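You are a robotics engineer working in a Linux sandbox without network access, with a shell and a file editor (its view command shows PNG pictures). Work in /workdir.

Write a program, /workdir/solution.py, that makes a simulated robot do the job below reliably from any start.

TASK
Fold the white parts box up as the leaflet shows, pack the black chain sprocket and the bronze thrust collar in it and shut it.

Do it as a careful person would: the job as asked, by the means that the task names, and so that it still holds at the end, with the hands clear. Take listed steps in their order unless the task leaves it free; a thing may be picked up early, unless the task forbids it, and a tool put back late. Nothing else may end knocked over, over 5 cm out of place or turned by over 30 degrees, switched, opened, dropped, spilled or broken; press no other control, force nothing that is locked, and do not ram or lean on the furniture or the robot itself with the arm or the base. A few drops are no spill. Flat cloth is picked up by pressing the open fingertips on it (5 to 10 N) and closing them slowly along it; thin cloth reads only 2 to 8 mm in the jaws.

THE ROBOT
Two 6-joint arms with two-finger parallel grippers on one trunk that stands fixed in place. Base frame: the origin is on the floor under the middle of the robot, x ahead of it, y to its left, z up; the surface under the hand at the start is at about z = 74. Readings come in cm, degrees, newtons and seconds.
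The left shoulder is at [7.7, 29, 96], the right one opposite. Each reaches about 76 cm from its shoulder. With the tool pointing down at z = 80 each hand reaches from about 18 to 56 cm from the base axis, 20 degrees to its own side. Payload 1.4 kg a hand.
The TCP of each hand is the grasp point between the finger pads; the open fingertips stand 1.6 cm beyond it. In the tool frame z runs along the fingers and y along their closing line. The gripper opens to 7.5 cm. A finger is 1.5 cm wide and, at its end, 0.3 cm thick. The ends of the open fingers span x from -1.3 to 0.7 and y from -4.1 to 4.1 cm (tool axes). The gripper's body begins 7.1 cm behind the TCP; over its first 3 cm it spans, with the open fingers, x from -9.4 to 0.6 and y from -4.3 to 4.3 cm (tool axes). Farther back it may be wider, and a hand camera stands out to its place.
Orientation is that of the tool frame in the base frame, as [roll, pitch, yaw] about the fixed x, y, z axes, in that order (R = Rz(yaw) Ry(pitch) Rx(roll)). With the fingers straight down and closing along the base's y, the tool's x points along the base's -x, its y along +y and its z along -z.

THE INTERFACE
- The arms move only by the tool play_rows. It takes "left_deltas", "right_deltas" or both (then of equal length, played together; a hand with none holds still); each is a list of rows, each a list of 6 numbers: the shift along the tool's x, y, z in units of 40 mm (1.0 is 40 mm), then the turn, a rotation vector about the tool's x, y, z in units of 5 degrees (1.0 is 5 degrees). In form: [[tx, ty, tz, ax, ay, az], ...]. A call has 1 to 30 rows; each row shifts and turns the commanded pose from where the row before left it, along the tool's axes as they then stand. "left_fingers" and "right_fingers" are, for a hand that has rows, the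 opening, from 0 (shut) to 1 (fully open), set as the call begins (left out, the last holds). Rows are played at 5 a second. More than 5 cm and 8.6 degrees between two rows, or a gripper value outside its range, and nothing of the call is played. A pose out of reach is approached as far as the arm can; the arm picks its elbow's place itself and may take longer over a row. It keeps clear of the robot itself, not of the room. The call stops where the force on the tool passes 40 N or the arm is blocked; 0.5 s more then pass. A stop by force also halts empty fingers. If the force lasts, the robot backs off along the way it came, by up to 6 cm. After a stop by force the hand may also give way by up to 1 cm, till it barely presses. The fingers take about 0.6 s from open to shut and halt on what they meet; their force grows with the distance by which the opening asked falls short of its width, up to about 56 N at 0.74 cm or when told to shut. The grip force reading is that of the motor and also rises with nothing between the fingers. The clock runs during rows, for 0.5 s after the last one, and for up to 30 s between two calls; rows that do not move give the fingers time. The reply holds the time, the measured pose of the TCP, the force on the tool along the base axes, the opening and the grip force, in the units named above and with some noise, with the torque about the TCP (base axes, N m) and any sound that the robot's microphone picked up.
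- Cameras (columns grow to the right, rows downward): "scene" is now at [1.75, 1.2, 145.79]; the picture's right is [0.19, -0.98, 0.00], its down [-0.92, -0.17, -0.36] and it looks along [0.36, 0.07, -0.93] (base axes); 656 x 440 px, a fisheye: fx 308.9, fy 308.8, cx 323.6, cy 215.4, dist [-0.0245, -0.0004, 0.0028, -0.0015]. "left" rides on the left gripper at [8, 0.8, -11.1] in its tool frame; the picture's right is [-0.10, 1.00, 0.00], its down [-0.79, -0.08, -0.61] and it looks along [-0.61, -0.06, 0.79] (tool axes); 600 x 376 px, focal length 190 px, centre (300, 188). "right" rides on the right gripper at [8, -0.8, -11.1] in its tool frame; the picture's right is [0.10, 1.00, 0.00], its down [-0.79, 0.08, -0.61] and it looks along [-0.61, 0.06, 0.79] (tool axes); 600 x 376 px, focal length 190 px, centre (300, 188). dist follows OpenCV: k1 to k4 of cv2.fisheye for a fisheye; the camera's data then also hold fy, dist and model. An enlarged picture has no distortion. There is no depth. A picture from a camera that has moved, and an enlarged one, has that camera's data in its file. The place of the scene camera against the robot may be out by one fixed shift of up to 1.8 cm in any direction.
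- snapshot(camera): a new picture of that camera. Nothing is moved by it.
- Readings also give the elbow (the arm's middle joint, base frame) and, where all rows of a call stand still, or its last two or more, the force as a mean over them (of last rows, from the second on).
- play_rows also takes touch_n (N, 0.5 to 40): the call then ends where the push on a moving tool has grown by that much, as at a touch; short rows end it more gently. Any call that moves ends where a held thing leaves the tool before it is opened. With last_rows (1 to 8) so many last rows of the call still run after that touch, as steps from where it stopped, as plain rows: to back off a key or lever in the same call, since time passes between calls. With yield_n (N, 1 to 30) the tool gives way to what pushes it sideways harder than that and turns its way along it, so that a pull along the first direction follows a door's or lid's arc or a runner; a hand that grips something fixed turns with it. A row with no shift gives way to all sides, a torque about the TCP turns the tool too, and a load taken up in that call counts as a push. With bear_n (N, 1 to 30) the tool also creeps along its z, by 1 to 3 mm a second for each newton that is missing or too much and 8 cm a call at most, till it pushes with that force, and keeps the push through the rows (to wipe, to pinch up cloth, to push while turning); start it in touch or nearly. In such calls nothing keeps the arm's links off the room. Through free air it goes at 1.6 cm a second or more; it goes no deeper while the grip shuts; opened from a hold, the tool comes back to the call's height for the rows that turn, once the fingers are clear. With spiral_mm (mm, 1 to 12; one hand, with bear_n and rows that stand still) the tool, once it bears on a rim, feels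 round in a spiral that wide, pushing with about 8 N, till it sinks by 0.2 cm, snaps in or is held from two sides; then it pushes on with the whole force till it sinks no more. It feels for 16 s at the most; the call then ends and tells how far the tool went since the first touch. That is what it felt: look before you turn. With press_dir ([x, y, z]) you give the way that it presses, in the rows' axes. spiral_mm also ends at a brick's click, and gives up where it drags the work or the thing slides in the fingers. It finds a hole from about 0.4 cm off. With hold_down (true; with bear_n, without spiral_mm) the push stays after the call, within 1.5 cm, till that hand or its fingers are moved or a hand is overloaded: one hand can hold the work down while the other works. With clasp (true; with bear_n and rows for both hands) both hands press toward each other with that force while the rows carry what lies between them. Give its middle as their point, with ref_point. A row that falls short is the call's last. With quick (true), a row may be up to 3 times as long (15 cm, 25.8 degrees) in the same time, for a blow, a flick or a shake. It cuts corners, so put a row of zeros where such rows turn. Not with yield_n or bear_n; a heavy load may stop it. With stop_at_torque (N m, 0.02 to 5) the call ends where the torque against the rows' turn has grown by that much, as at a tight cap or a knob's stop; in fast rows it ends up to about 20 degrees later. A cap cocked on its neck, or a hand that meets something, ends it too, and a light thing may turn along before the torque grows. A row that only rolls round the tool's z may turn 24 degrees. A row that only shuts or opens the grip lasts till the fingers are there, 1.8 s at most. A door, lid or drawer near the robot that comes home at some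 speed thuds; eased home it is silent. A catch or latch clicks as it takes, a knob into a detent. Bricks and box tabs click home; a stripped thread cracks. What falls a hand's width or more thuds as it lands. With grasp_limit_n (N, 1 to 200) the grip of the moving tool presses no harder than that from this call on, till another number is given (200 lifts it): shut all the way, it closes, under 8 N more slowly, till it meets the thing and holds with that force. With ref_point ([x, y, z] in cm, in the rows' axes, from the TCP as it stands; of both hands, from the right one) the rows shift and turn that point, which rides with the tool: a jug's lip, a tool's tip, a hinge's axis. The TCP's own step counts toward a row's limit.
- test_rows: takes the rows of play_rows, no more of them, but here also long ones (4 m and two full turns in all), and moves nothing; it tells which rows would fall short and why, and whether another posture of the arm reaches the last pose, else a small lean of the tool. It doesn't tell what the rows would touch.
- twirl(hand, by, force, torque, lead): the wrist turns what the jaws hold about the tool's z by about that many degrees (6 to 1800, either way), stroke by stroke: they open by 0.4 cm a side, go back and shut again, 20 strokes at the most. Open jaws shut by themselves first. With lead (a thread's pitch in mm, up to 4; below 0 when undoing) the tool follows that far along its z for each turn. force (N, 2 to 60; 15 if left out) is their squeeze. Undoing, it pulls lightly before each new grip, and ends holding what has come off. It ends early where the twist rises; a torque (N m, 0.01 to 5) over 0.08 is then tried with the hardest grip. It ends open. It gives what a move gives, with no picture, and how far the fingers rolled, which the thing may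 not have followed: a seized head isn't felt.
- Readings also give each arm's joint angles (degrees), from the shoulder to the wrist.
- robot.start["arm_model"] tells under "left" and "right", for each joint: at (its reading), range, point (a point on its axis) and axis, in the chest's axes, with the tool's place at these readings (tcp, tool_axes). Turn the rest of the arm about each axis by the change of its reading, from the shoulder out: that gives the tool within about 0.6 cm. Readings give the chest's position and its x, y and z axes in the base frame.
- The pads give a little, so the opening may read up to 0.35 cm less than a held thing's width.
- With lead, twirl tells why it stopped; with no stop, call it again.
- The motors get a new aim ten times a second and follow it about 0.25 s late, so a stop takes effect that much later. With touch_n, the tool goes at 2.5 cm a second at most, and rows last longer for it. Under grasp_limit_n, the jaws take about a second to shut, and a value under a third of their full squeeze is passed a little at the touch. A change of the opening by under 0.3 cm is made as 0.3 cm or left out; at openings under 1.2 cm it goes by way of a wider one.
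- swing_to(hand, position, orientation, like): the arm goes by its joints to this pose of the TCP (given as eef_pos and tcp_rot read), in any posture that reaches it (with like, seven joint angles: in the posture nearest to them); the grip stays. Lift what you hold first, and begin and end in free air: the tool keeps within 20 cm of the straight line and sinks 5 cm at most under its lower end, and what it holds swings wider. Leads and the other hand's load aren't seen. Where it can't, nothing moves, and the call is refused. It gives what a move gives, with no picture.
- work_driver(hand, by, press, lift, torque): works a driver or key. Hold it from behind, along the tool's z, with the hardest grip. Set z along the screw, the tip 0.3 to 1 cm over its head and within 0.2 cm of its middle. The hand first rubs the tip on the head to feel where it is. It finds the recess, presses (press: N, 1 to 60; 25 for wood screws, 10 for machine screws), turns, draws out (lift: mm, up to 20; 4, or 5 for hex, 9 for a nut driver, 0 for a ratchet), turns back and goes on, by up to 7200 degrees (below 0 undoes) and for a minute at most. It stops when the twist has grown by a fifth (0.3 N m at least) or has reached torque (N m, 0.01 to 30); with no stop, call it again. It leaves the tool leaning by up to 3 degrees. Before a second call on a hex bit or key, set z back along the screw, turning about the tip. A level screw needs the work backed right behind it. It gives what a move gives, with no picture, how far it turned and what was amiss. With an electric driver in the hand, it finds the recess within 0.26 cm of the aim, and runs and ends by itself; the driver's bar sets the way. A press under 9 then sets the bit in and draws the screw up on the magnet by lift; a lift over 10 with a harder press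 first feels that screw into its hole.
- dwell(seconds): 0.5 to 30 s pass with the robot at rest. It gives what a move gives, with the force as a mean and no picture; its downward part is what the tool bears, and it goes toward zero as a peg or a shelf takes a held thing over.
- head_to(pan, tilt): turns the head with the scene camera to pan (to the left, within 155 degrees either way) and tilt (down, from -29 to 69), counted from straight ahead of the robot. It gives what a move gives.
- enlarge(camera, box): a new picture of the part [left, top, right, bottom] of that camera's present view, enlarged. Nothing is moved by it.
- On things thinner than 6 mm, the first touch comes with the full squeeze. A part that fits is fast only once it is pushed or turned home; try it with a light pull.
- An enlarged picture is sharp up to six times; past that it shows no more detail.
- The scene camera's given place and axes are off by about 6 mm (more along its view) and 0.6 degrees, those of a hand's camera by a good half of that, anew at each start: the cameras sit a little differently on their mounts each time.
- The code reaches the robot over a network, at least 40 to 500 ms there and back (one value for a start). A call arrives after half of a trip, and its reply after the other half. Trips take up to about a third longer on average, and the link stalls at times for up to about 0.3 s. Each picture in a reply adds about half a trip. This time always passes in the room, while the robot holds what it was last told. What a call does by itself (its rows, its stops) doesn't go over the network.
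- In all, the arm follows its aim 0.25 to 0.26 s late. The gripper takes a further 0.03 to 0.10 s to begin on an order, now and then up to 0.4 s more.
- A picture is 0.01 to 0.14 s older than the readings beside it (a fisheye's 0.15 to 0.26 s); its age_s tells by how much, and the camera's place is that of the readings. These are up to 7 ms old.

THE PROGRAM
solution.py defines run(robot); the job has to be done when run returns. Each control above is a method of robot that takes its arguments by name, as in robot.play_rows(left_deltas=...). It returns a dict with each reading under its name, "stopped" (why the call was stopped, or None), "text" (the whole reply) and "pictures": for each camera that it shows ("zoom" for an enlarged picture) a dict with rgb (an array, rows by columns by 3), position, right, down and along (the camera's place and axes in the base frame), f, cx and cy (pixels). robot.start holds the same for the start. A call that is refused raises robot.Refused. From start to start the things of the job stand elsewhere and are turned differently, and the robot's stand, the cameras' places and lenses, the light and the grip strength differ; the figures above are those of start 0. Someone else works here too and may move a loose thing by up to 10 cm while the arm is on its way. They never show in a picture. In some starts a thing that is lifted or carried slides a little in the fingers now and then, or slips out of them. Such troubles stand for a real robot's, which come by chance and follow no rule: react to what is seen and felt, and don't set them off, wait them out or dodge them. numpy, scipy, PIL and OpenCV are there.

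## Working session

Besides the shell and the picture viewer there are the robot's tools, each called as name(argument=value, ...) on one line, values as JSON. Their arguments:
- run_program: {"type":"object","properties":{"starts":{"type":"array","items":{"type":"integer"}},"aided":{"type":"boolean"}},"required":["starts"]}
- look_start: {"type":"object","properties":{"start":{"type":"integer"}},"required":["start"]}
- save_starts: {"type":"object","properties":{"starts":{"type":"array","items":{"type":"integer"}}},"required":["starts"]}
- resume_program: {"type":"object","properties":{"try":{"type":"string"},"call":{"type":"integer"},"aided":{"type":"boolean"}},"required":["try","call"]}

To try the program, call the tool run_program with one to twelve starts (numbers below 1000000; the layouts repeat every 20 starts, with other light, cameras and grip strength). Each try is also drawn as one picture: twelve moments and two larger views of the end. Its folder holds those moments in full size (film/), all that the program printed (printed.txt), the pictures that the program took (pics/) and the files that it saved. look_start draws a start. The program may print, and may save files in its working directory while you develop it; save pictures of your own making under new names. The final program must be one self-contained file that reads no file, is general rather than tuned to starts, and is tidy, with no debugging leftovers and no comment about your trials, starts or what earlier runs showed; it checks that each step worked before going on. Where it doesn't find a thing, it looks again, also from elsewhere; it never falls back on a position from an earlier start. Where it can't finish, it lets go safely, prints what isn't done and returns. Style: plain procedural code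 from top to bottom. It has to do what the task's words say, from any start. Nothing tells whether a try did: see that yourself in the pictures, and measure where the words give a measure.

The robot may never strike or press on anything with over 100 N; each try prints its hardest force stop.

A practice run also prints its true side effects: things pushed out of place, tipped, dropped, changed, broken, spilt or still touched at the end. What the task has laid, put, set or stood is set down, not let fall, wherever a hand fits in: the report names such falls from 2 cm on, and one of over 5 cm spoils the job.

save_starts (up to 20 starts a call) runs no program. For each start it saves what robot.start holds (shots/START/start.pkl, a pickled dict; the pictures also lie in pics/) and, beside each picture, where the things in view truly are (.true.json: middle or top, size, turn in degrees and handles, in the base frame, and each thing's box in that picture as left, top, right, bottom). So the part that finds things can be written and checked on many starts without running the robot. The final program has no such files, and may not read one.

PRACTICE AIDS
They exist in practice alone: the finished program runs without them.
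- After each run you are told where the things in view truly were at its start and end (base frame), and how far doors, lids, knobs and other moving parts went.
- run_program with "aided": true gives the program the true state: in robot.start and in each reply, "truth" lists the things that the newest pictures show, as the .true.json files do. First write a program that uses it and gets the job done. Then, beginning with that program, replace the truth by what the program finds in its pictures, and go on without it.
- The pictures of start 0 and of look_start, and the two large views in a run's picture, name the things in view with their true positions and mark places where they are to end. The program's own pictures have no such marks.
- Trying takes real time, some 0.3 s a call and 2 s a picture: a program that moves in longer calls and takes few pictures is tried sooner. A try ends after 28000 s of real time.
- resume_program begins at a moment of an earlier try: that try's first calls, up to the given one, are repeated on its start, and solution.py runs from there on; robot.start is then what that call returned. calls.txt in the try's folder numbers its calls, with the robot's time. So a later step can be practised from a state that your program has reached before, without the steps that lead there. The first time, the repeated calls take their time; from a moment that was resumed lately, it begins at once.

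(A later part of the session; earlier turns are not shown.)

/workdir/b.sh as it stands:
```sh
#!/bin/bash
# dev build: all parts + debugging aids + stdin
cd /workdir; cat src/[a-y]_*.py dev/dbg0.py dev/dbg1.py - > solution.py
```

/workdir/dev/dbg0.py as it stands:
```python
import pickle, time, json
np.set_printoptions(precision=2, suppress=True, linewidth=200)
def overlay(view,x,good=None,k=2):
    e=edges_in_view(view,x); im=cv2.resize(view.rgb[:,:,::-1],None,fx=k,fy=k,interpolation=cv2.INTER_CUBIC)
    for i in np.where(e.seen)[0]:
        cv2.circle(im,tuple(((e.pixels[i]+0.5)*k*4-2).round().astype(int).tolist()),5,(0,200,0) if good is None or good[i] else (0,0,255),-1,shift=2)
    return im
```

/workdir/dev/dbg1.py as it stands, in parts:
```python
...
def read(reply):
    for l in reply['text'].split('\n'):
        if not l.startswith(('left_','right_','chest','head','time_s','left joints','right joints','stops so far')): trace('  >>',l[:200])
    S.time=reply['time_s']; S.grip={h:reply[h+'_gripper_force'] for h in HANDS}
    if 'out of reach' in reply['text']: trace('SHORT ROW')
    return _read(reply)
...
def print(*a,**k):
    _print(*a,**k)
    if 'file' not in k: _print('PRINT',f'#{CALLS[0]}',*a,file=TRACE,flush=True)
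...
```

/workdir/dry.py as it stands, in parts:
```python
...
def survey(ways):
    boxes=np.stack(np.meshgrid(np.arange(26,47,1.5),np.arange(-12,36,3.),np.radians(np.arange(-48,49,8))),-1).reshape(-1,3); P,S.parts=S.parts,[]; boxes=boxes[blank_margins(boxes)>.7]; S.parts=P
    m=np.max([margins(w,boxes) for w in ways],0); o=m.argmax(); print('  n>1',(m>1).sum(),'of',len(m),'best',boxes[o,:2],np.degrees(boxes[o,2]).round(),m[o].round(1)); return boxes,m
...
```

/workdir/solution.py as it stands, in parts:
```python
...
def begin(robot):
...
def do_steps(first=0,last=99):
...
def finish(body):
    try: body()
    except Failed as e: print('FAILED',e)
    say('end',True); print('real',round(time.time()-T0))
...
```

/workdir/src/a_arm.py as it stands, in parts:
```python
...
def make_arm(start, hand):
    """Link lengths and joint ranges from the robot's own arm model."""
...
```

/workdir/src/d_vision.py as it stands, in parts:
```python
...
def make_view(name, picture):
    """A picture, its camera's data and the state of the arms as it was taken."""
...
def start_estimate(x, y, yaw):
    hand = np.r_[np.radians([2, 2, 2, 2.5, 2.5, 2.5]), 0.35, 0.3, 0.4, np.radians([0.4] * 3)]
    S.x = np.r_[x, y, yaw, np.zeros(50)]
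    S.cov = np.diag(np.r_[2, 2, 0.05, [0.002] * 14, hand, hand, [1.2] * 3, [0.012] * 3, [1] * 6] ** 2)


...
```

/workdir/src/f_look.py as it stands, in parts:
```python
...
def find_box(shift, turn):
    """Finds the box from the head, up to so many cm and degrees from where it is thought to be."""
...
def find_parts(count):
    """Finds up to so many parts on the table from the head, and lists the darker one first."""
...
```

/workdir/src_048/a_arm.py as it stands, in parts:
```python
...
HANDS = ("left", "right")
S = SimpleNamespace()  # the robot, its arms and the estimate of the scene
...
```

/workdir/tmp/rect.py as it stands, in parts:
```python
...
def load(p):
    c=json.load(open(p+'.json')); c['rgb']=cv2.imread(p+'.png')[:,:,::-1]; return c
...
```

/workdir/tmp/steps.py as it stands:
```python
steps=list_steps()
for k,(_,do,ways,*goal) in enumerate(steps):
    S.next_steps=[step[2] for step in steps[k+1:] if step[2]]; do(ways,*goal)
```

```bash
cd /workdir && cat tmp/f1.py; ls shots/0 shots/0/pics; cat dry.py | head -120; ls runs | tail -20
```

```text
import sys,json,pickle,glob,time
src=''.join(open(f).read() for f in sorted(glob.glob('src/[a-y]_*.py'))); exec(compile(src,'SRC','exec')); exec(open('dev/dbg0.py').read())
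LAY=[(39,14.9,6),(43.1,10.2,0),(40.1,18.2,12),(38.8,12.5,9),(31.2,20.8,-15),(38.7,28.8,0),(39.1,4.6,0),(43.4,20.4,14),(30,4,19),(32.4,17.6,30),(40.4,20.8,7),(28.4,18.3,-17),(40.9,16.2,-27),(39.6,19.6,-4),(32.9,12.2,-37),(31.9,14.1,25),(41.6,17.3,23),(30.7,15.1,-17),(28.8,29.9,-160),(33.8,5.4,-4)]
room={}
for n in range(20):
    st=pickle.load(open(f'shots/{n}/start.pkl','rb')); T={}
    for c in ['scene','left','right']:
        for t in json.load(open(f'shots/{n}/pics/000_{c}.true.json'))['things']: T[t['name']]=t
    S.arms={h:make_arm(st,h) for h in HANDS}; read(dict(st,stopped=None)); start_estimate(38,15,0); S.table_edge=10
    v=make_view('scene',st['pictures']['scene']); t=time.time(); ok=find_box(v); t=time.time()-t
    survey(v); D=find_discs(v,np.arange(S.table_edge+1,72,.4),np.arange(S.table_end+1,50,.4))
    P=[T[k]['centre'][:2] for k in ('black chain sprocket','bronze thrust collar') if k in T]
    a=np.degrees(np.arctan2(S.leaflet.axes[1,0],S.leaflet.axes[0,0]))
    print(n,[[round(float(min(norm(d-p) for p in P)),1)] for d in D])
    if 0: print(n,ok,(S.x[:2]-LAY[n][:2]).round(1),round((np.degrees(S.x[2])-LAY[n][2]+180)%360-180,1),f'{t:.1f}s edge {S.table_edge:.1f} {S.table_end:.0f}',S.leaflet.foot[:2].round(),f'{a:.0f} {S.leaflet.half_width:.0f}',[d.round(1).tolist() for d in D],P)
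    room[n]=dict(edge=S.table_edge,end=S.table_end,foot=S.leaflet.foot[:2].tolist(),yaw=float(a),parts=P if len(P)==2 else [d.tolist() for d in D[:2]])
json.dump(room,open('tmp/room.json','w'))
shots/0:
pics
start.pkl

shots/0/pics:
000_left.json
000_left.png
000_left.true.json
000_right.json
000_right.png
000_right.true.json
000_scene.json
000_scene.png
000_scene.true.json
# offline dry run: usage dry.py START [steps-expression]; ideal robot, no vision
import sys,json,pickle,glob,time,traceback
src=''.join(open(f).read() for f in sorted(glob.glob('src/[a-y]_*.py'))); exec(compile(src,'SRC','exec'))
np.set_printoptions(precision=1,suppress=True,linewidth=200)
n=int(sys.argv[1]); st=pickle.load(open(f'shots/{n}/start.pkl','rb')); T={}
for c in ['scene','left','right']:
    for t in json.load(open(f'shots/{n}/pics/000_{c}.true.json'))['things']: T[t['name']]=t
LAY=[(39,14.9,6),(43.1,10.2,0),(40.1,18.2,12),(38.8,12.5,9),(31.2,20.8,-15),(38.7,28.8,0),(39.1,4.6,0),(43.4,20.4,14),(30,4,19),(32.4,17.6,30),(40.4,20.8,7),(28.4,18.3,-17),(40.9,16.2,-27),(39.6,19.6,-4),(32.9,12.2,-37),(31.9,14.1,25),(41.6,17.3,23),(30.7,15.1,-17),(28.8,29.9,-160),(33.8,5.4,-4)]
S.arms={h:make_arm(st,h) for h in HANDS}; read(dict(st,stopped=None)); x,y,a=LAY[n]; start_estimate(x,y,np.radians(a)); S.safe_height=8; S.next_steps=[]
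try: R=json.load(open('tmp/room.json'))[str(n)]
except Exception: R=dict(edge=min(25,x-8),foot=[{0:65,8:48,6:51}.get(n,57),25],yaw=-90,parts=[T[k]['centre'][:2] for k in ('black chain sprocket','bronze thrust collar') if k in T])
S.table_edge=R['edge']; S.table_end=R['end']; S.leaflet=SimpleNamespace(foot=np.array([*R['foot'],TABLE]),axes=spin(2,np.radians(R['yaw']+90))@spin(1,np.radians(15))@spin(2,-np.pi/2),half_width=22)
S.parts=[np.array(p) for p in R['parts']]
CLOCK=[0,0]; LAST=[None]
def panel_gap(c,r):
    turns,shifts=panel_frames(S.x)[:2]; out={}
    for k,nm in enumerate(NAMES):
        if abs(turns[k][2,2])>.99 and shifts[k][2]<TABLE+.5 and turns[k][2,2]>0: continue
        p=(c-shifts[k])@turns[k]; o=np.array(PANELS[nm][3]); s=np.roll(o,-1,0)-o; w=s[:,::-1]*[1,-1]/norm(s)[:,None]
        b=np.maximum((p[...,:2]@w.T-(o*w).sum(1)).max(-1),0); out[nm]=(np.hypot(b,p[...,2])-r-.15).min()
    return out
def play(arm,aims,opening=None,force=None,at=TIP,**o):
    if opening is not None: arm.opening=max(opening,.2)
    S.heard='click'
    if opening==0 and o.get('grasp_limit_n')==12: arm.opening=6.7
    Q=np.array(aims); Qt=Q+sag(arm,Q); c,r=balls(arm,Qt,arm.opening); c2,r2=balls(other(arm),other(arm).aim,other(arm).opening)
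    w=[(norm(c[:,:,None]-c2)-r[:,None]-r2).min(),(room_gap(c)-r).min(),slack(arm,Q).min(),(c[:,2:,2]-r[2:]).min()-TABLE]
    f=sys._getframe(1)
    while f.f_code.co_name in('move','glide','<listcomp>','pin','touch_down','travel','rise','park'): f=f.f_back
    mine=f.f_locals.get('way',f.f_locals.get('work')); nm=getattr(mine,'name',None)
    skip=[k for k in NAMES if nm in lineage(k) or k in lineage(nm)[:3]*(nm in('inner','lid','flap','back'))] if nm and mine.arm is arm else []
    hit={k:round(float(g),1) for k,g in panel_gap(c,r).items() if g<0 and k not in skip and f.f_code.co_name not in('drag','carry')}
    hit={k:g for k,g in hit.items() if not (f.f_code.co_name=='roll_front' and k[0]=='ear' and k[2]<0)}
    if w[0]<4.5 or w[1]<.7 or w[2]<1 or w[3]<0 or hit: print('  TIGHT',f.f_code.co_name,f.f_lineno-f.f_code.co_firstlineno,arm.hand[0],'arms/room/joint/table',np.round(w,1),hit)
    arm.aim=arm.sent=arm.q=Q[-1]; CLOCK[0]+=0.2*len(Q)+0.8*(1+(len(Q)-1)//30); CLOCK[1]+=1; return True
def look(arm): CLOCK[0]+=.6; S.doubt={}
S.doubt={}; S.way=None
def picture(c): return None
def find_discs(v,xs,ys): return [np.array([xs.mean(),ys.mean()])]
def see(*a,**k): return True
def parts_inside(arm): return [np.array([-2.9,0,0])]*(2-len(S.parts))
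def fit_fingertips(v): pass
def convey(arm,poses,**o): arm.opening=2.8; move(arm,poses,**o)
def wrap(name):
    f=globals()[name]
    def g(*a,**k):
        t=time.time(); r=f(*a,**k)
        if name in('drag','carry'): print(' ',name,a[0].arm.hand[0],'to',S.x[:2],np.degrees(S.x[2]).round())
        elif name=='station': LAST[0]=r; CLOCK[0]+=time.time()-t
        else: print(f'{CLOCK[0]:.0f}s {CLOCK[1]}',name,getattr(a[0][0],'name','') if a else '',LAST[0] and LAST[0].arm.hand[0],f'cpu {time.time()-t:.1f}')
        return r
    globals()[name]=g
for k in 'drag carry station fold_flap fold_ear roll_front pack shut_lid'.split():
    if k in globals(): wrap(k)
_prise=prise
def prise(work,most):
    a=angle(work.name); _prise(work,most)
    S.x[SLOT[work.name]]=np.radians(18 if work.name=='inner' else 24 if a<5 else 62 if most<120 else 72)
def why(ways,box):
    box=np.array([[box[0],box[1],np.radians(box[2])]]); turn,shift=spin(2,box[0,2]),np.r_[box[0,:2],TABLE]
    for way in sorted(ways,key=lambda w:-margins(w,box)[0])[:4]:
        out=[]; B=[]
        for arm,poses,op in way.poses:
            p,R=map(np.array,zip(*poses)); q=aims_for(arm,p@turn.T+shift,turn@R); sl=slack(arm,q); k=sl.argmin(); room=np.degrees(np.minimum(q[k]-arm.limits[:,0],arm.limits[:,1]-q[k]))
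            c,r=balls(arm,q,op); B.append(c); out.append(f'{arm.hand[0]} slack {sl.min():.0f}@{k} J{room.argmin()+1 if room.min()<=sl.min()+.01 else "str"} room {(room_gap(c)-r).min():.1f}')
        if len(B)==2: g=(norm(B[0][:,:,None]-B[1][:,None])-r[:,None]-r).min((1,2)); out.append(f'gap {g}')
        print('   ',*out)
def survey(ways):
    boxes=np.stack(np.meshgrid(np.arange(26,47,1.5),np.arange(-12,36,3.),np.radians(np.arange(-48,49,8))),-1).reshape(-1,3); P,S.parts=S.parts,[]; boxes=boxes[blank_margins(boxes)>.7]; S.parts=P
    m=np.max([margins(w,boxes) for w in ways],0); o=m.argmax(); print('  n>1',(m>1).sum(),'of',len(m),'best',boxes[o,:2],np.degrees(boxes[o,2]).round(),m[o].round(1)); return boxes,m
def zoom(*a): pass
checkpoint=zoom
for arm in S.arms.values(): arm.aim=arm.sent=arm.q=parked(arm,0); arm.adrift=False; arm.force=np.zeros(3)
for arm in S.arms.values(): calibrate(arm)
put_aside(); print('parts',[np.round(p).tolist() for p in R['parts']],[p.round().tolist() for p in S.parts],round(CLOCK[0]))
exec(sys.argv[2] if len(sys.argv)>2 else open('tmp/steps.py').read())
037_start18
037_start3
037_start6
038_start0
038_start18
038_start3
039_start0
039_start14
039_start18
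039_start4
039_start8
040_start18
041_start18
042_start18
043_start18
044_start18
045_start18
046_start18
047_start18
048_start18
```

```bash
cd /workdir && cat > tmp/f3.py <<'E'
import sys,json,pickle,glob,time
src=''.join(open(f).read() for f in sorted(glob.glob('src/[a-y]_*.py'))); exec(compile(src,'SRC','exec')); exec(open('dev/dbg0.py').read())
LAY=[(39,14.9,6),(43.1,10.2,0),(40.1,18.2,12),(38.8,12.5,9),(31.2,20.8,-15),(38.7,28.8,0),(39.1,4.6,0),(43.4,20.4,14),(30,4,19),(32.4,17.6,30),(40.4,20.8,7),(28.4,18.3,-17),(40.9,16.2,-27),(39.6,19.6,-4),(32.9,12.2,-37),(31.9,14.1,25),(41.6,17.3,23),(30.7,15.1,-17),(28.8,29.9,-160),(33.8,5.4,-4)]
for n in range(20):
    st=pickle.load(open(f'shots/{n}/start.pkl','rb')); T={}
    for c in ['scene','left','right']:
        for t in json.load(open(f'shots/{n}/pics/000_{c}.true.json'))['things']: T[t['name']]=t
    S.arms={h:make_arm(st,h) for h in HANDS}; read(dict(st,stopped=None)); start_estimate(38,15,0)
    S.safe_height, S.next_steps, S.parts, S.doubt, S.way, S.heard = 8, [], [], {}, None, ""
    S.table_edge, S.table_end, S.leaflet = 10, -100, SimpleNamespace(foot=0, axes=np.eye(3), half_width=0)
    v=make_view('scene',st['pictures']['scene']); t=time.time()
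    overview=lambda *a: v
    HEAD_POSES=((0,0),)
    try: survey(find_box(22,180)); find_parts(2)
    except Failed as e: print(n,'FAILED',e); continue
    P=[T[k]['centre'][:2] if k in T else None for k in ('black chain sprocket','bronze thrust collar')]
    print(n,(S.x[:2]-LAY[n][:2]).round(1),round((np.degrees(S.x[2])-LAY[n][2]+180)%360-180,1),f'{S.share:.2f} {time.time()-t:.1f}s edge {S.table_edge:.1f} {S.table_end:.0f}',S.leaflet.foot[:2].round(),[d.round(1).tolist() for d in S.parts],P)
E
export OMP_NUM_THREADS=1; python3 tmp/f3.py
```

```text
Traceback (most recent call last):
  File "/workdir/tmp/f3.py", line 11, in <module>
    v=make_view('scene',st['pictures']['scene']); t=time.time()
  File "SRC", line 421, in make_view
AttributeError: 'types.SimpleNamespace' object has no attribute 'sent'
```

```bash
cd /workdir && sed -i "s/read(dict(st,stopped=None)); start_estimate/read(dict(st,stopped='x')); start_estimate/" tmp/f3.py && export OMP_NUM_THREADS=1; python3 tmp/f3.py
```

```text
0 [ 0.1 -0.4] 0.5 0.94 6.1s edge 24.0 -40 [68.  9.] [] [[40.5, -20.7], [61.5, -8.5]]
1 [-0.5 -1.4] -0.4 0.98 4.5s edge 23.5 -50 [71.  6.] [[52.3, -18.3], [37.1, -15.2]] [[53.2, -16.7], [38.2, -13.8]]
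2 [-0.4 -0.3] -0.0 0.93 5.2s edge 23.5 -40 [69.  9.] [[60.2, -10.6], [40.5, -17.6]] [[61.0, -10.1], [41.4, -17.6]]
3 [1.4 0.3] 0.7 0.94 5.4s edge 21.0 -39 [60. 13.] [[26.2, -1.0], [43.1, -21.0]] [[24.8, -1.0], [42.0, -20.7]]
4 [0.9 0.1] 0.0 0.84 5.1s edge 20.5 -30 [56. 47.] [[47.2, -11.2], [56.6, 1.4]] [[46.9, -11.2], [56.2, 1.5]]
5 [-1.   0.2] -0.2 0.90 4.4s edge 17.5 -34 [60. 27.] [[39.6, 1.5], [29.3, -0.6]] [[41.0, 1.5], [30.7, -0.3]]
6 [-1.6  0.1] -0.4 0.96 4.7s edge 17.5 -49 [56.  0.] [[32.1, -24.6], [49.9, -18.4]] [[34.1, -24.8], [52.1, -18.4]]
7 [-0.3 -0. ] -0.8 0.94 5.0s edge 19.0 -40 [64. 13.] [[37.6, -17.7], [49.4, -18.0]] [[38.4, -17.7], [50.3, -17.9]]
8 [-0.  -0.9] 0.6 0.75 5.7s edge 20.0 -34 [50. 38.] [[54.9, -4.2], [24.1, -20.3]] [[55.1, -3.4], [24.6, -20.1]]
9 [1.1 0.8] 0.2 0.78 5.6s edge 20.5 -34 [67. 33.] [[61.9, -3.6], [50.4, -3.3]] [[61.4, -4.3], [49.8, -3.9]]
10 [ 0.2 -0.1] 0.2 0.94 5.3s edge 24.5 -40 [64.  9.] [[46.7, -24.3], [60.3, -11.5]] [[46.7, -24.2], [60.4, -11.3]]
11 FAILED the box isn't found
12 [0.9 0.2] -0.1 0.93 4.9s edge 25.0 -39 [70. 11.] [[37.8, -7.7], [54.7, -16.4]] [[37.1, -7.8], [54.0, -16.6]]
13 [ 0.  -0.5] -0.2 0.94 5.0s edge 19.0 -40 [61.  8.] [[47.8, -6.3], [44.4, -15.9]] [[48.2, -5.5], [44.9, -15.3]]
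14 [-0.3  1.1] -0.3 0.83 3.9s edge 18.5 -38 [61. 10.] [[23.7, -13.5], [47.4, -3.1]] [[24.3, -14.6], [48.2, -5.2]]
15 [-0.8 -0. ] 0.2 0.77 6.2s edge 19.0 -39 [59. 10.] [[28.9, -11.8]] [[29.7, -11.8], [47.4, -9.5]]
16 [0.1 0.3] 0.1 0.96 5.5s edge 19.5 -44 [68.  6.] [[39.5, -10.6], [55.6, -18.0]] [[39.6, -10.8], [55.8, -18.2]]
17 [0.1 0.2] -0.6 0.80 5.0s edge 19.5 -39 [61.  8.] [[25.7, -8.8]] [[26.0, -8.8], [57.7, -8.1]]
18 [ 1.  -0.3] -1.0 0.72 5.3s edge 19.5 -35 [62. 17.] [[38.5, -9.1], [51.1, -7.8]] [[38.2, -8.7], [50.9, -7.2]]
19 [ 0.7 -0.3] -0.0 0.94 4.9s edge 20.5 -44 [60. 30.] [[61.0, -13.8], [49.5, -15.2]] [[60.6, -13.6], [48.9, -15.0]]
```

```bash
cd /workdir && cat > tmp/run_all.py <<'E'
def run(robot):
    global RETRY, SCENE_TAGS
    RETRY=True; SCENE_TAGS=(3,7,8,11,13)
    finish(lambda:(begin(robot),do_steps(0,99)))
E
cat tmp/run_all.py | ./b.sh; python3 -c "import ast;ast.parse(open('solution.py').read())"; cp -r src src_049
```

```text
(no output)
```

run_program(starts=[0,1,3,4,5,6,8,11,12,14,18,19], aided=true)

```text
start 0: the program ran to its end; ended at 1032 s after 531 calls; force stops 2, the hardest at 41 N; side effects: none; picture: runs/049_start0/film.png
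truly, at the start (base frame, cm): white parts box middle [39.0, 14.9, 74.1], turned 6.0 degrees; black chain sprocket middle [40.5, -20.7, 74.8], turned -58.0 degrees; white parts box inside top [39.0, 15.1, 74.3], turned 6.0 degrees; bronze thrust collar middle [61.5, -8.5, 74.8], turned -108.0 degrees; white parts box left side middle [28.7, 13.7, 74.1], turned to -0.0 degrees (shut 90.0, open 0.0); white parts box inner wall middle [40.9, -1.6, 74.1], turned to -0.0 degrees (shut 90.0, open 0.0); white parts box left front ear middle [29.8, 3.5, 74.1], turned to -0.0 degrees (shut 90.0, open 0.0); white parts box wall top middle [40.5, 1.5, 74.1], turned to -0.0 degrees (shut 90.0, open 0.0); white parts box left back ear middle [27.6, 23.9, 74.1], turned to 0.0 degrees (shut 90.0, open 0.0); white parts box front wall middle [40.2, 4.5, 74.1], turned to -0.0 degrees (shut 90.0, open 0.0); white parts box back wall middle [37.9, 25.3, 74.1], turned to -0.0 degrees (shut 90.0, open 0.0); white parts box right side middle [49.4, 16.0, 74.1], turned to -0.0 degrees (shut 90.0, open 0.0); white parts box right front ear middle [50.5, 5.8, 74.1], turned to -0.0 degrees (shut 90.0, open 0.0); white parts box left lid wing middle [27.5, 34.4, 74.1], turned to 0.0 degrees (shut 90.0, open 0.0); white parts box right back ear middle [48.2, 26.2, 74.1], turned to 0.0 degrees (shut 90.0, open 0.0); white parts box lid middle [36.8, 35.1, 74.1], turned to 0.0 degrees (shut 90.0, open 0.0)
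truly, at the end (base frame, cm): white parts box middle [36.8, 6.0, 74.2], turned -14.0 degrees; black chain sprocket middle [39.5, -33.2, 74.8], turned -80.0 degrees; white parts box inside top [36.8, 6.2, 74.3], turned -14.0 degrees; bronze thrust collar middle [49.6, -26.8, 74.8], turned -122.0 degrees; white parts box left lid wing middle [32.9, 28.3, 74.2], turned to 0.8 degrees (shut 90.0, open 0.0); white parts box lid flap middle [44.1, 34.9, 74.2], turned to 0.0 degrees (shut 90.0, open 0.0); white parts box lid middle [41.8, 25.7, 74.1], turned to -0.0 degrees (shut 90.0, open 0.0); white parts box left back ear middle [33.3, 14.8, 77.6], turned to 84.1 degrees (shut 90.0, open 0.0); white parts box back wall middle [39.4, 16.1, 74.2], turned to -0.0 degrees (shut 90.0, open 0.0); white parts box left side middle [28.7, 8.1, 76.8], turned to 75.3 degrees (shut 90.0, open 0.0); white parts box right back ear middle [43.8, 12.2, 77.4], turned to 81.1 degrees (shut 90.0, open 0.0); white parts box right lid wing middle [50.9, 23.7, 74.2], turned to 0.1 degrees (shut 90.0, open 0.0); white parts box wall top middle [34.0, -4.7, 78.8], turned to 34.2 degrees (shut 90.0, open 0.0); white parts box inner wall middle [34.7, -2.3, 80.2], turned to 71.6 degrees (shut 90.0, open 0.0); white parts box front wall middle [34.5, -3.1, 76.3], turned to 51.8 degrees (shut 90.0, open 0.0); white parts box right front ear middle [40.0, -2.6, 77.4], turned to 85.3 degrees (shut 90.0, open 0.0)
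truly, parts that move: white parts box left side turns from 90 (shut) to 0 (open) degrees: -0 at the start, -0 to 134.8 on the way, 75.3 at the end; white parts box inner wall turns from 90 (shut) to 0 (open) degrees: -0 at the start, -0 to 123 on the way, 71.6 at the end; white parts box left front ear turns from 90 (shut) to 0 (open) degrees: -0 at the start, -0.8 to 146 on the way, 85.3 at the end; white parts box wall top turns from 90 (shut) to 0 (open) degrees: -0 at the start, -0.2 to 60.7 on the way, 34.2 at the end; white parts box left back ear turns from 90 (shut) to 0 (open) degrees: 0 at the start, -0.8 to 145.8 on the way, 84.1 at the end; white parts box front wall turns from 90 (shut) to 0 (open) degrees: -0 at the start, -0.1 to 90.6 on the way, 51.8 at the end; white parts box back wall turns from 90 (shut) to 0 (open) degrees: -0 at the start, -3.2 to 1.2 on the way, -0 at the end; white parts box right side turns from 90 (shut) to 0 (open) degrees: -0 at the start, -0 to 135.9 on the way, 79.9 at the end
the left hand stopped short: stopped in row 9 (left hand): the force on the tool passed its limit at 40 N (the readings are from after the stop); the commanded pose is now the measured one; trying again
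the left hand stopped short: stopped in row 9 (left hand): the force on the tool passed its limit at 41 N (the readings are from after the stop); the commanded pose is now the measured one; trying again
the tabs haven't clicked; trying again
the tabs haven't clicked; trying again
the tabs haven't clicked; trying again
FAILED the tabs haven't clicked
1031 #531 end front=52 top=34 inner=72 s-=75 e-+=84 e+-=85 e++=81 B[36.8, 6.0, 74.2],-14,0
real 3414

start 1: the program ran to its end; ended at 1141 s after 546 calls; force stops 1, the hardest at 40 N; side effects: none; picture: runs/049_start1/film.png
truly, at the start (base frame, cm): white parts box middle [43.1, 10.2, 74.1], turned 0.0 degrees; black chain sprocket middle [53.2, -16.7, 74.8], turned -79.0 degrees; white parts box inside top [43.1, 10.4, 74.3], turned 0.0 degrees; bronze thrust collar middle [38.2, -13.8, 74.8], turned 54.0 degrees; white parts box left lid wing middle [33.9, 30.9, 74.1], turned to 0.0 degrees (shut 90.0, open 0.0); white parts box lid flap middle [43.3, 40.0, 74.1], turned to 0.0 degrees (shut 90.0, open 0.0); white parts box lid middle [43.2, 30.5, 74.1], turned to 0.0 degrees (shut 90.0, open 0.0); white parts box left back ear middle [32.8, 20.5, 74.1], turned to 0.0 degrees (shut 90.0, open 0.0); white parts box back wall middle [43.2, 20.6, 74.1], turned to -0.0 degrees (shut 90.0, open 0.0); white parts box right lid wing middle [52.5, 30.8, 74.1], turned to 0.0 degrees (shut 90.0, open 0.0); white parts box left side middle [32.7, 10.3, 74.1], turned to -0.0 degrees (shut 90.0, open 0.0); white parts box right back ear middle [53.6, 20.4, 74.1], turned to 0.0 degrees (shut 90.0, open 0.0)
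truly, at the end (base frame, cm): white parts box middle [37.1, 16.8, 74.2], turned -13.0 degrees; black chain sprocket middle [49.5, -33.1, 74.8], turned -98.0 degrees; white parts box inside top [37.1, 17.0, 74.3], turned -13.0 degrees; bronze thrust collar middle [39.3, -33.7, 74.8], turned 26.0 degrees; white parts box left back ear middle [33.5, 25.7, 77.5], turned to 80.7 degrees (shut 90.0, open 0.0); white parts box left lid wing middle [32.8, 39.1, 74.2], turned to 0.2 degrees (shut 90.0, open 0.0); white parts box left side middle [29.0, 18.7, 76.8], turned to 75.3 degrees (shut 90.0, open 0.0); white parts box lid middle [41.7, 36.6, 74.1], turned to 0.0 degrees (shut 90.0, open 0.0); white parts box back wall middle [39.5, 27.0, 74.1], turned to -0.0 degrees (shut 90.0, open 0.0); white parts box right back ear middle [43.9, 23.0, 77.3], turned to 85.4 degrees (shut 90.0, open 0.0); white parts box lid flap middle [43.9, 45.8, 74.2], turned to 0.1 degrees (shut 90.0, open 0.0); white parts box left front ear middle [30.0, 10.8, 77.6], turned to 86.0 degrees (shut 90.0, open 0.0); white parts box right lid wing middle [50.9, 34.8, 74.2], turned to 0.7 degrees (shut 90.0, open 0.0); white parts box inner wall middle [35.2, 8.5, 80.2], turned to 72.1 degrees (shut 90.0, open 0.0); white parts box right side middle [45.0, 15.0, 76.9], turned to 80.8 degrees (shut 90.0, open 0.0); white parts box wall top middle [34.6, 6.1, 78.8], turned to 34.2 degrees (shut 90.0, open 0.0)
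truly, parts that move: white parts box left lid wing turns from 90 (shut) to 0 (open) degrees: 0 at the start, 0 to 0.2 on the way, 0.2 at the end; white parts box lid flap turns from 90 (shut) to 0 (open) degrees: 0 at the start, 0 to 0.1 on the way, 0.1 at the end; white parts box lid turns from 90 (shut) to 0 (open) degrees: 0 at the start, -0.2 to 1.1 on the way, 0 at the end; white parts box left back ear turns from 90 (shut) to 0 (open) degrees: 0 at the start, -1.7 to 146 on the way, 80.7 at the end; white parts box back wall turns from 90 (shut) to 0 (open) degrees: -0 at the start, -1.4 to 1.4 on the way, -0 at the end; white parts box right lid wing turns from 90 (shut) to 0 (open) degrees: 0 at the start, 0 to 0.8 on the way, 0.7 at the end; white parts box left side turns from 90 (shut) to 0 (open) degrees: -0 at the start, -0 to 129.3 on the way, 75.3 at the end; white parts box right back ear turns from 90 (shut) to 0 (open) degrees: 0 at the start, -2.9 to 146.7 on the way, 85.4 at the end
the tabs haven't clicked; trying again
the right hand stopped short: stopped in row 7 (right hand): the arm was blocked; the commanded pose is now the measured one; trying again
the right hand stopped short: stopped in row 4 (right hand): the force on the tool passed its limit at 40 N (the readings are from after the stop); the commanded pose is now the measured one; trying again
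FAILED the right hand stopped short: stopped in row 5 (right hand): the arm was blocked; the commanded pose is now the measured one
1141 #546 end top=34 inner=72 s-=75 e--=86 e-+=81 s+=81 e++=85 B[37.1, 16.8, 74.2],-13,0
real 3515

start 3: the program ran to its end; ended at 1121 s after 558 calls; force stops 0; side effects: none; picture: runs/049_start3/film.png
truly, at the start (base frame, cm): white parts box middle [38.8, 12.5, 74.1], turned 9.0 degrees; black chain sprocket middle [24.8, -1.0, 74.8], turned -110.0 degrees; white parts box inside top [38.7, 12.7, 74.3], turned 9.0 degrees; bronze thrust collar middle [42.0, -20.7, 74.8], turned -63.0 degrees; white parts box back wall middle [37.1, 22.8, 74.1], turned to -0.0 degrees (shut 90.0, open 0.0); white parts box left back ear middle [26.8, 20.9, 74.1], turned to 0.0 degrees (shut 90.0, open 0.0); white parts box lid middle [35.4, 32.6, 74.1], turned to 0.0 degrees (shut 90.0, open 0.0); white parts box left side middle [28.5, 10.8, 74.1], turned to -0.0 degrees (shut 90.0, open 0.0); white parts box left lid wing middle [26.2, 31.4, 74.1], turned to 0.0 degrees (shut 90.0, open 0.0); white parts box right back ear middle [47.3, 24.3, 74.1], turned to 0.0 degrees (shut 90.0, open 0.0); white parts box right lid wing middle [44.6, 34.4, 74.1], turned to 0.0 degrees (shut 90.0, open 0.0); white parts box right side middle [49.0, 14.2, 74.1], turned to -0.0 degrees (shut 90.0, open 0.0); white parts box lid flap middle [33.9, 41.9, 74.1], turned to 0.0 degrees (shut 90.0, open 0.0); white parts box front wall middle [40.5, 2.2, 74.1], turned to -0.0 degrees (shut 90.0, open 0.0); white parts box left front ear middle [30.2, 0.7, 74.1], turned to -0.0 degrees (shut 90.0, open 0.0); white parts box wall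 top middle [41.0, -0.8, 74.1], turned to -0.0 degrees (shut 90.0, open 0.0)
truly, at the end (base frame, cm): white parts box middle [37.3, 6.2, 74.2], turned 1.0 degrees; black chain sprocket middle [50.5, -27.0, 74.8], turned -165.0 degrees; white parts box inside top [37.3, 6.3, 74.3], turned 1.0 degrees; bronze thrust collar middle [36.3, -33.6, 74.8], turned -79.0 degrees; white parts box lid flap middle [36.6, 35.9, 74.2], turned to 0.0 degrees (shut 90.0, open 0.0); white parts box left lid wing middle [27.5, 26.6, 74.2], turned to 0.4 degrees (shut 90.0, open 0.0); white parts box lid middle [36.8, 26.5, 74.1], turned to 0.0 degrees (shut 90.0, open 0.0); white parts box left back ear middle [31.7, 13.9, 77.4], turned to 79.0 degrees (shut 90.0, open 0.0); white parts box right lid wing middle [46.1, 27.0, 74.2], turned to 0.1 degrees (shut 90.0, open 0.0); white parts box back wall middle [37.1, 16.6, 74.2], turned to -0.0 degrees (shut 90.0, open 0.0); white parts box right back ear middle [42.8, 13.8, 77.7], turned to 85.7 degrees (shut 90.0, open 0.0); white parts box left side middle [29.1, 5.9, 76.9], turned to 78.2 degrees (shut 90.0, open 0.0); white parts box inner wall middle [37.6, -4.2, 80.7], turned to 57.3 degrees (shut 90.0, open 0.0); white parts box wall top middle [37.6, -5.7, 78.2], turned to 26.3 degrees (shut 90.0, open 0.0); white parts box right side middle [45.8, 6.4, 76.8], turned to 72.2 degrees (shut 90.0, open 0.0); white parts box left front ear middle [32.2, -1.5, 77.4], turned to 85.6 degrees (shut 90.0, open 0.0)
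truly, parts that move: white parts box back wall turns from 90 (shut) to 0 (open) degrees: -0 at the start, -1.3 to 0.4 on the way, -0 at the end; white parts box left back ear turns from 90 (shut) to 0 (open) degrees: 0 at the start, 0 to 146.9 on the way, 79 at the end; white parts box lid turns from 90 (shut) to 0 (open) degrees: 0 at the start, -0.3 to 0.6 on the way, 0 at the end; white parts box left side turns from 90 (shut) to 0 (open) degrees: -0 at the start, -0 to 133.5 on the way, 78.2 at the end; white parts box left lid wing turns from 90 (shut) to 0 (open) degrees: 0 at the start, 0 to 0.4 on the way, 0.4 at the end; white parts box right back ear turns from 90 (shut) to 0 (open) degrees: 0 at the start, -0.5 to 147.1 on the way, 85.7 at the end; white parts box right lid wing turns from 90 (shut) to 0 (open) degrees: 0 at the start, 0 to 0.1 on the way, 0.1 at the end; white parts box right side turns from 90 (shut) to 0 (open) degrees: -0 at the start, -0 to 133 on the way, 72.2 at the end
a part isn't where it was; trying again
the tabs haven't clicked; trying again
the tabs haven't clicked; trying again
the tabs haven't clicked; trying again
FAILED the tabs haven't clicked
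1120 #558 end top=26 inner=57 s-=78 e--=86 e-+=79 s+=72 e++=86 B[37.3, 6.2, 74.2],1,0
real 3648

start 4: the program ran to its end; ended at 1044 s after 548 calls; force stops 0; side effects: none; picture: runs/049_start4/film.png
truly, at the start (base frame, cm): white parts box middle [31.2, 20.8, 74.1], turned -15.0 degrees; black chain sprocket middle [46.9, -11.2, 74.8], turned -50.0 degrees; white parts box inside top [31.3, 20.9, 74.3], turned -15.0 degrees; bronze thrust collar middle [56.2, 1.5, 74.8], turned -129.0 degrees; white parts box front wall middle [28.6, 10.7, 74.1], turned to -0.0 degrees (shut 90.0, open 0.0); white parts box left side middle [21.2, 23.4, 74.1], turned to -0.0 degrees (shut 90.0, open 0.0); white parts box wall top middle [27.8, 7.7, 74.1], turned to -0.0 degrees (shut 90.0, open 0.0); white parts box left front ear middle [18.6, 13.5, 74.1], turned to -0.0 degrees (shut 90.0, open 0.0); white parts box right side middle [41.3, 18.1, 74.1], turned to -0.0 degrees (shut 90.0, open 0.0); white parts box inner wall middle [27.0, 4.7, 74.1], turned to -0.0 degrees (shut 90.0, open 0.0); white parts box back wall middle [33.9, 30.8, 74.1], turned to -0.0 degrees (shut 90.0, open 0.0); white parts box right front ear middle [38.7, 8.2, 74.1], turned to -0.0 degrees (shut 90.0, open 0.0); white parts box left back ear middle [23.8, 33.3, 74.1], turned to 0.0 degrees (shut 90.0, open 0.0); white parts box right back ear middle [43.9, 28.0, 74.1], turned to 0.0 degrees (shut 90.0, open 0.0); white parts box lid middle [36.4, 40.4, 74.1], turned to 0.0 degrees (shut 90.0, open 0.0); white parts box left lid wing middle [27.5, 43.1, 74.1], turned to 0.0 degrees (shut 90.0, open 0.0)
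truly, at the end (base frame, cm): white parts box middle [34.5, 5.3, 74.2], turned -2.0 degrees; black chain sprocket middle [36.4, -23.3, 74.8], turned -63.0 degrees; white parts box inside top [34.5, 5.5, 74.3], turned -2.0 degrees; bronze thrust collar middle [48.4, -15.9, 74.8], turned -144.0 degrees; white parts box lid flap middle [35.3, 35.0, 74.2], turned to 0.0 degrees (shut 90.0, open 0.0); white parts box left lid wing middle [25.7, 26.2, 74.2], turned to 0.5 degrees (shut 90.0, open 0.0); white parts box lid middle [35.0, 25.6, 74.1], turned to 0.0 degrees (shut 90.0, open 0.0); white parts box left back ear middle [29.1, 13.7, 77.5], turned to 70.7 degrees (shut 90.0, open 0.0); white parts box right lid wing middle [44.3, 25.7, 74.2], turned to 0.2 degrees (shut 90.0, open 0.0); white parts box back wall middle [34.8, 15.7, 74.2], turned to -0.0 degrees (shut 90.0, open 0.0); white parts box right back ear middle [39.9, 12.6, 77.4], turned to 86.7 degrees (shut 90.0, open 0.0); white parts box wall top middle [34.2, -5.8, 78.8], turned to 34.1 degrees (shut 90.0, open 0.0); white parts box left side middle [26.2, 5.5, 76.8], turned to 76.3 degrees (shut 90.0, open 0.0); white parts box inner wall middle [34.2, -3.3, 80.2], turned to 71.8 degrees (shut 90.0, open 0.0); box leaflet middle [63.2, 42.5, 87.3], turned -89.0 degrees; white parts box front wall middle [34.2, -4.1, 76.3], turned to 51.9 degrees (shut 90.0, open 0.0)
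truly, parts that move: white parts box front wall turns from 90 (shut) to 0 (open) degrees: -0 at the start, -0.1 to 90.5 on the way, 51.9 at the end; white parts box left side turns from 90 (shut) to 0 (open) degrees: -0 at the start, -0 to 129.1 on the way, 76.3 at the end; white parts box wall top turns from 90 (shut) to 0 (open) degrees: -0 at the start, -0 to 60.3 on the way, 34.1 at the end; white parts box left front ear turns from 90 (shut) to 0 (open) degrees: -0 at the start, -0 to 145.9 on the way, 85.2 at the end; white parts box right side turns from 90 (shut) to 0 (open) degrees: -0 at the start, -0 to 135.6 on the way, 80.3 at the end; white parts box inner wall turns from 90 (shut) to 0 (open) degrees: -0 at the start, -0 to 122.7 on the way, 71.8 at the end; white parts box back wall turns from 90 (shut) to 0 (open) degrees: -0 at the start, -2.5 to 0.4 on the way, -0 at the end; white parts box right front ear turns from 90 (shut) to 0 (open) degrees: -0 at the start, -2.3 to 147.5 on the way, 85.1 at the end
the left hand stopped short: out of reach; trying again
the tabs haven't clicked; trying again
the tabs haven't clicked; trying again
FAILED the tabs haven't clicked
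1044 #548 end front=52 top=34 inner=72 s-=76 e-+=71 e++=87 B[34.5, 5.3, 74.2],-2,0
real 3356

start 5: the program crashed; ended at 1812 s after 954 calls; force stops 1, the hardest at 40 N; side effects: none; picture: runs/049_start5/film.png
truly, at the start (base frame, cm): white parts box middle [38.7, 28.8, 74.1], turned 0.0 degrees; black chain sprocket middle [41.0, 1.5, 74.8], turned -163.0 degrees; white parts box inside top [38.7, 29.0, 74.3], turned 0.0 degrees; bronze thrust collar middle [30.7, -0.3, 74.8], turned 179.0 degrees; white parts box left side middle [28.3, 28.9, 74.1], turned to -0.0 degrees (shut 90.0, open 0.0); white parts box left back ear middle [28.3, 39.1, 74.1], turned to 0.0 degrees (shut 90.0, open 0.0); white parts box back wall middle [38.7, 39.3, 74.1], turned to -0.0 degrees (shut 90.0, open 0.0); white parts box left front ear middle [28.3, 18.6, 74.1], turned to -0.0 degrees (shut 90.0, open 0.0); white parts box front wall middle [38.7, 18.4, 74.1], turned to -0.0 degrees (shut 90.0, open 0.0); white parts box wall top middle [38.7, 15.3, 74.1], turned to -0.0 degrees (shut 90.0, open 0.0); white parts box right side middle [49.1, 28.8, 74.1], turned to -0.0 degrees (shut 90.0, open 0.0); white parts box left lid wing middle [29.4, 49.5, 74.1], turned to 0.0 degrees (shut 90.0, open 0.0); white parts box right back ear middle [49.1, 39.1, 74.1], turned to 0.0 degrees (shut 90.0, open 0.0); white parts box lid middle [38.7, 49.2, 74.1], turned to 0.0 degrees (shut 90.0, open 0.0); white parts box inner wall middle [38.6, 12.3, 74.1], turned to -0.0 degrees (shut 90.0, open 0.0); white parts box right front ear middle [49.1, 18.6, 74.1], turned to -0.0 degrees (shut 90.0, open 0.0)
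truly, at the end (base frame, cm): white parts box middle [27.6, 37.9, 74.2], turned -46.0 degrees; black chain sprocket middle [49.8, -20.7, 74.8], turned 157.0 degrees; white parts box inside top [27.8, 38.0, 74.3], turned -46.0 degrees; bronze thrust collar middle [29.3, -27.8, 74.8], turned 128.0 degrees; white parts box right side middle [34.9, 30.4, 74.2], turned to 0.1 degrees (shut 90.0, open 0.0); white parts box right back ear middle [42.2, 37.5, 74.2], turned to 0.1 degrees (shut 90.0, open 0.0); white parts box right front ear middle [27.5, 23.3, 74.2], turned to 0.0 degrees (shut 90.0, open 0.0); white parts box back wall middle [35.1, 45.1, 74.2], turned to 0.0 degrees (shut 90.0, open 0.0); white parts box front wall middle [20.1, 30.6, 74.2], turned to 0.0 degrees (shut 90.0, open 0.0); white parts box wall top middle [17.9, 28.5, 74.2], turned to -0.2 degrees (shut 90.0, open 0.0); white parts box inner wall middle [15.9, 26.5, 75.1], turned to 20.0 degrees (shut 90.0, open 0.0); white parts box right lid wing middle [48.9, 45.6, 74.2], turned to 0.0 degrees (shut 90.0, open 0.0); white parts box left side middle [20.4, 45.4, 74.2], turned to 0.0 degrees (shut 90.0, open 0.0); white parts box lid middle [42.2, 52.0, 74.2], turned to -0.0 degrees (shut 90.0, open 0.0); white parts box left back ear middle [27.8, 52.5, 74.2], turned to 0.1 degrees (shut 90.0, open 0.0); white parts box left front ear middle [13.0, 38.2, 74.2], turned to 0.0 degrees (shut 90.0, open 0.0)
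truly, parts that move: white parts box left side turns from 90 (shut) to 0 (open) degrees: -0 at the start, -0 to -0 on the way, 0 at the end; white parts box left back ear turns from 90 (shut) to 0 (open) degrees: 0 at the start, 0 to 0.1 on the way, 0.1 at the end; white parts box back wall turns from 90 (shut) to 0 (open) degrees: -0 at the start, -0 to -0 on the way, 0 at the end; white parts box left front ear turns from 90 (shut) to 0 (open) degrees: -0 at the start, -0 to -0 on the way, 0 at the end; white parts box front wall turns from 90 (shut) to 0 (open) degrees: -0 at the start, -0.1 to 0.1 on the way, 0 at the end; white parts box wall top turns from 90 (shut) to 0 (open) degrees: -0 at the start, -0.5 to 5.5 on the way, -0.2 at the end; white parts box right side turns from 90 (shut) to 0 (open) degrees: -0 at the start, -0 to 0.1 on the way, 0.1 at the end; white parts box left lid wing turns from 90 (shut) to 0 (open) degrees: 0 at the start, 0 to 0 on the way, 0 at the end
the right hand stopped short: stopped in row 1 (right hand): the held thing left the tool; the commanded pose is now the measured one; trying again
the right hand stopped short: stopped in row 2 (right hand): the force on the tool passed its limit at 40 N (the readings are from after the stop); the commanded pose is now the measured one; trying again
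the inner won't stay up; trying again
the inner won't stay up; trying again
the box can't be brought within reach; trying again
the box can't be brought within reach; trying again
Traceback (most recent call last):
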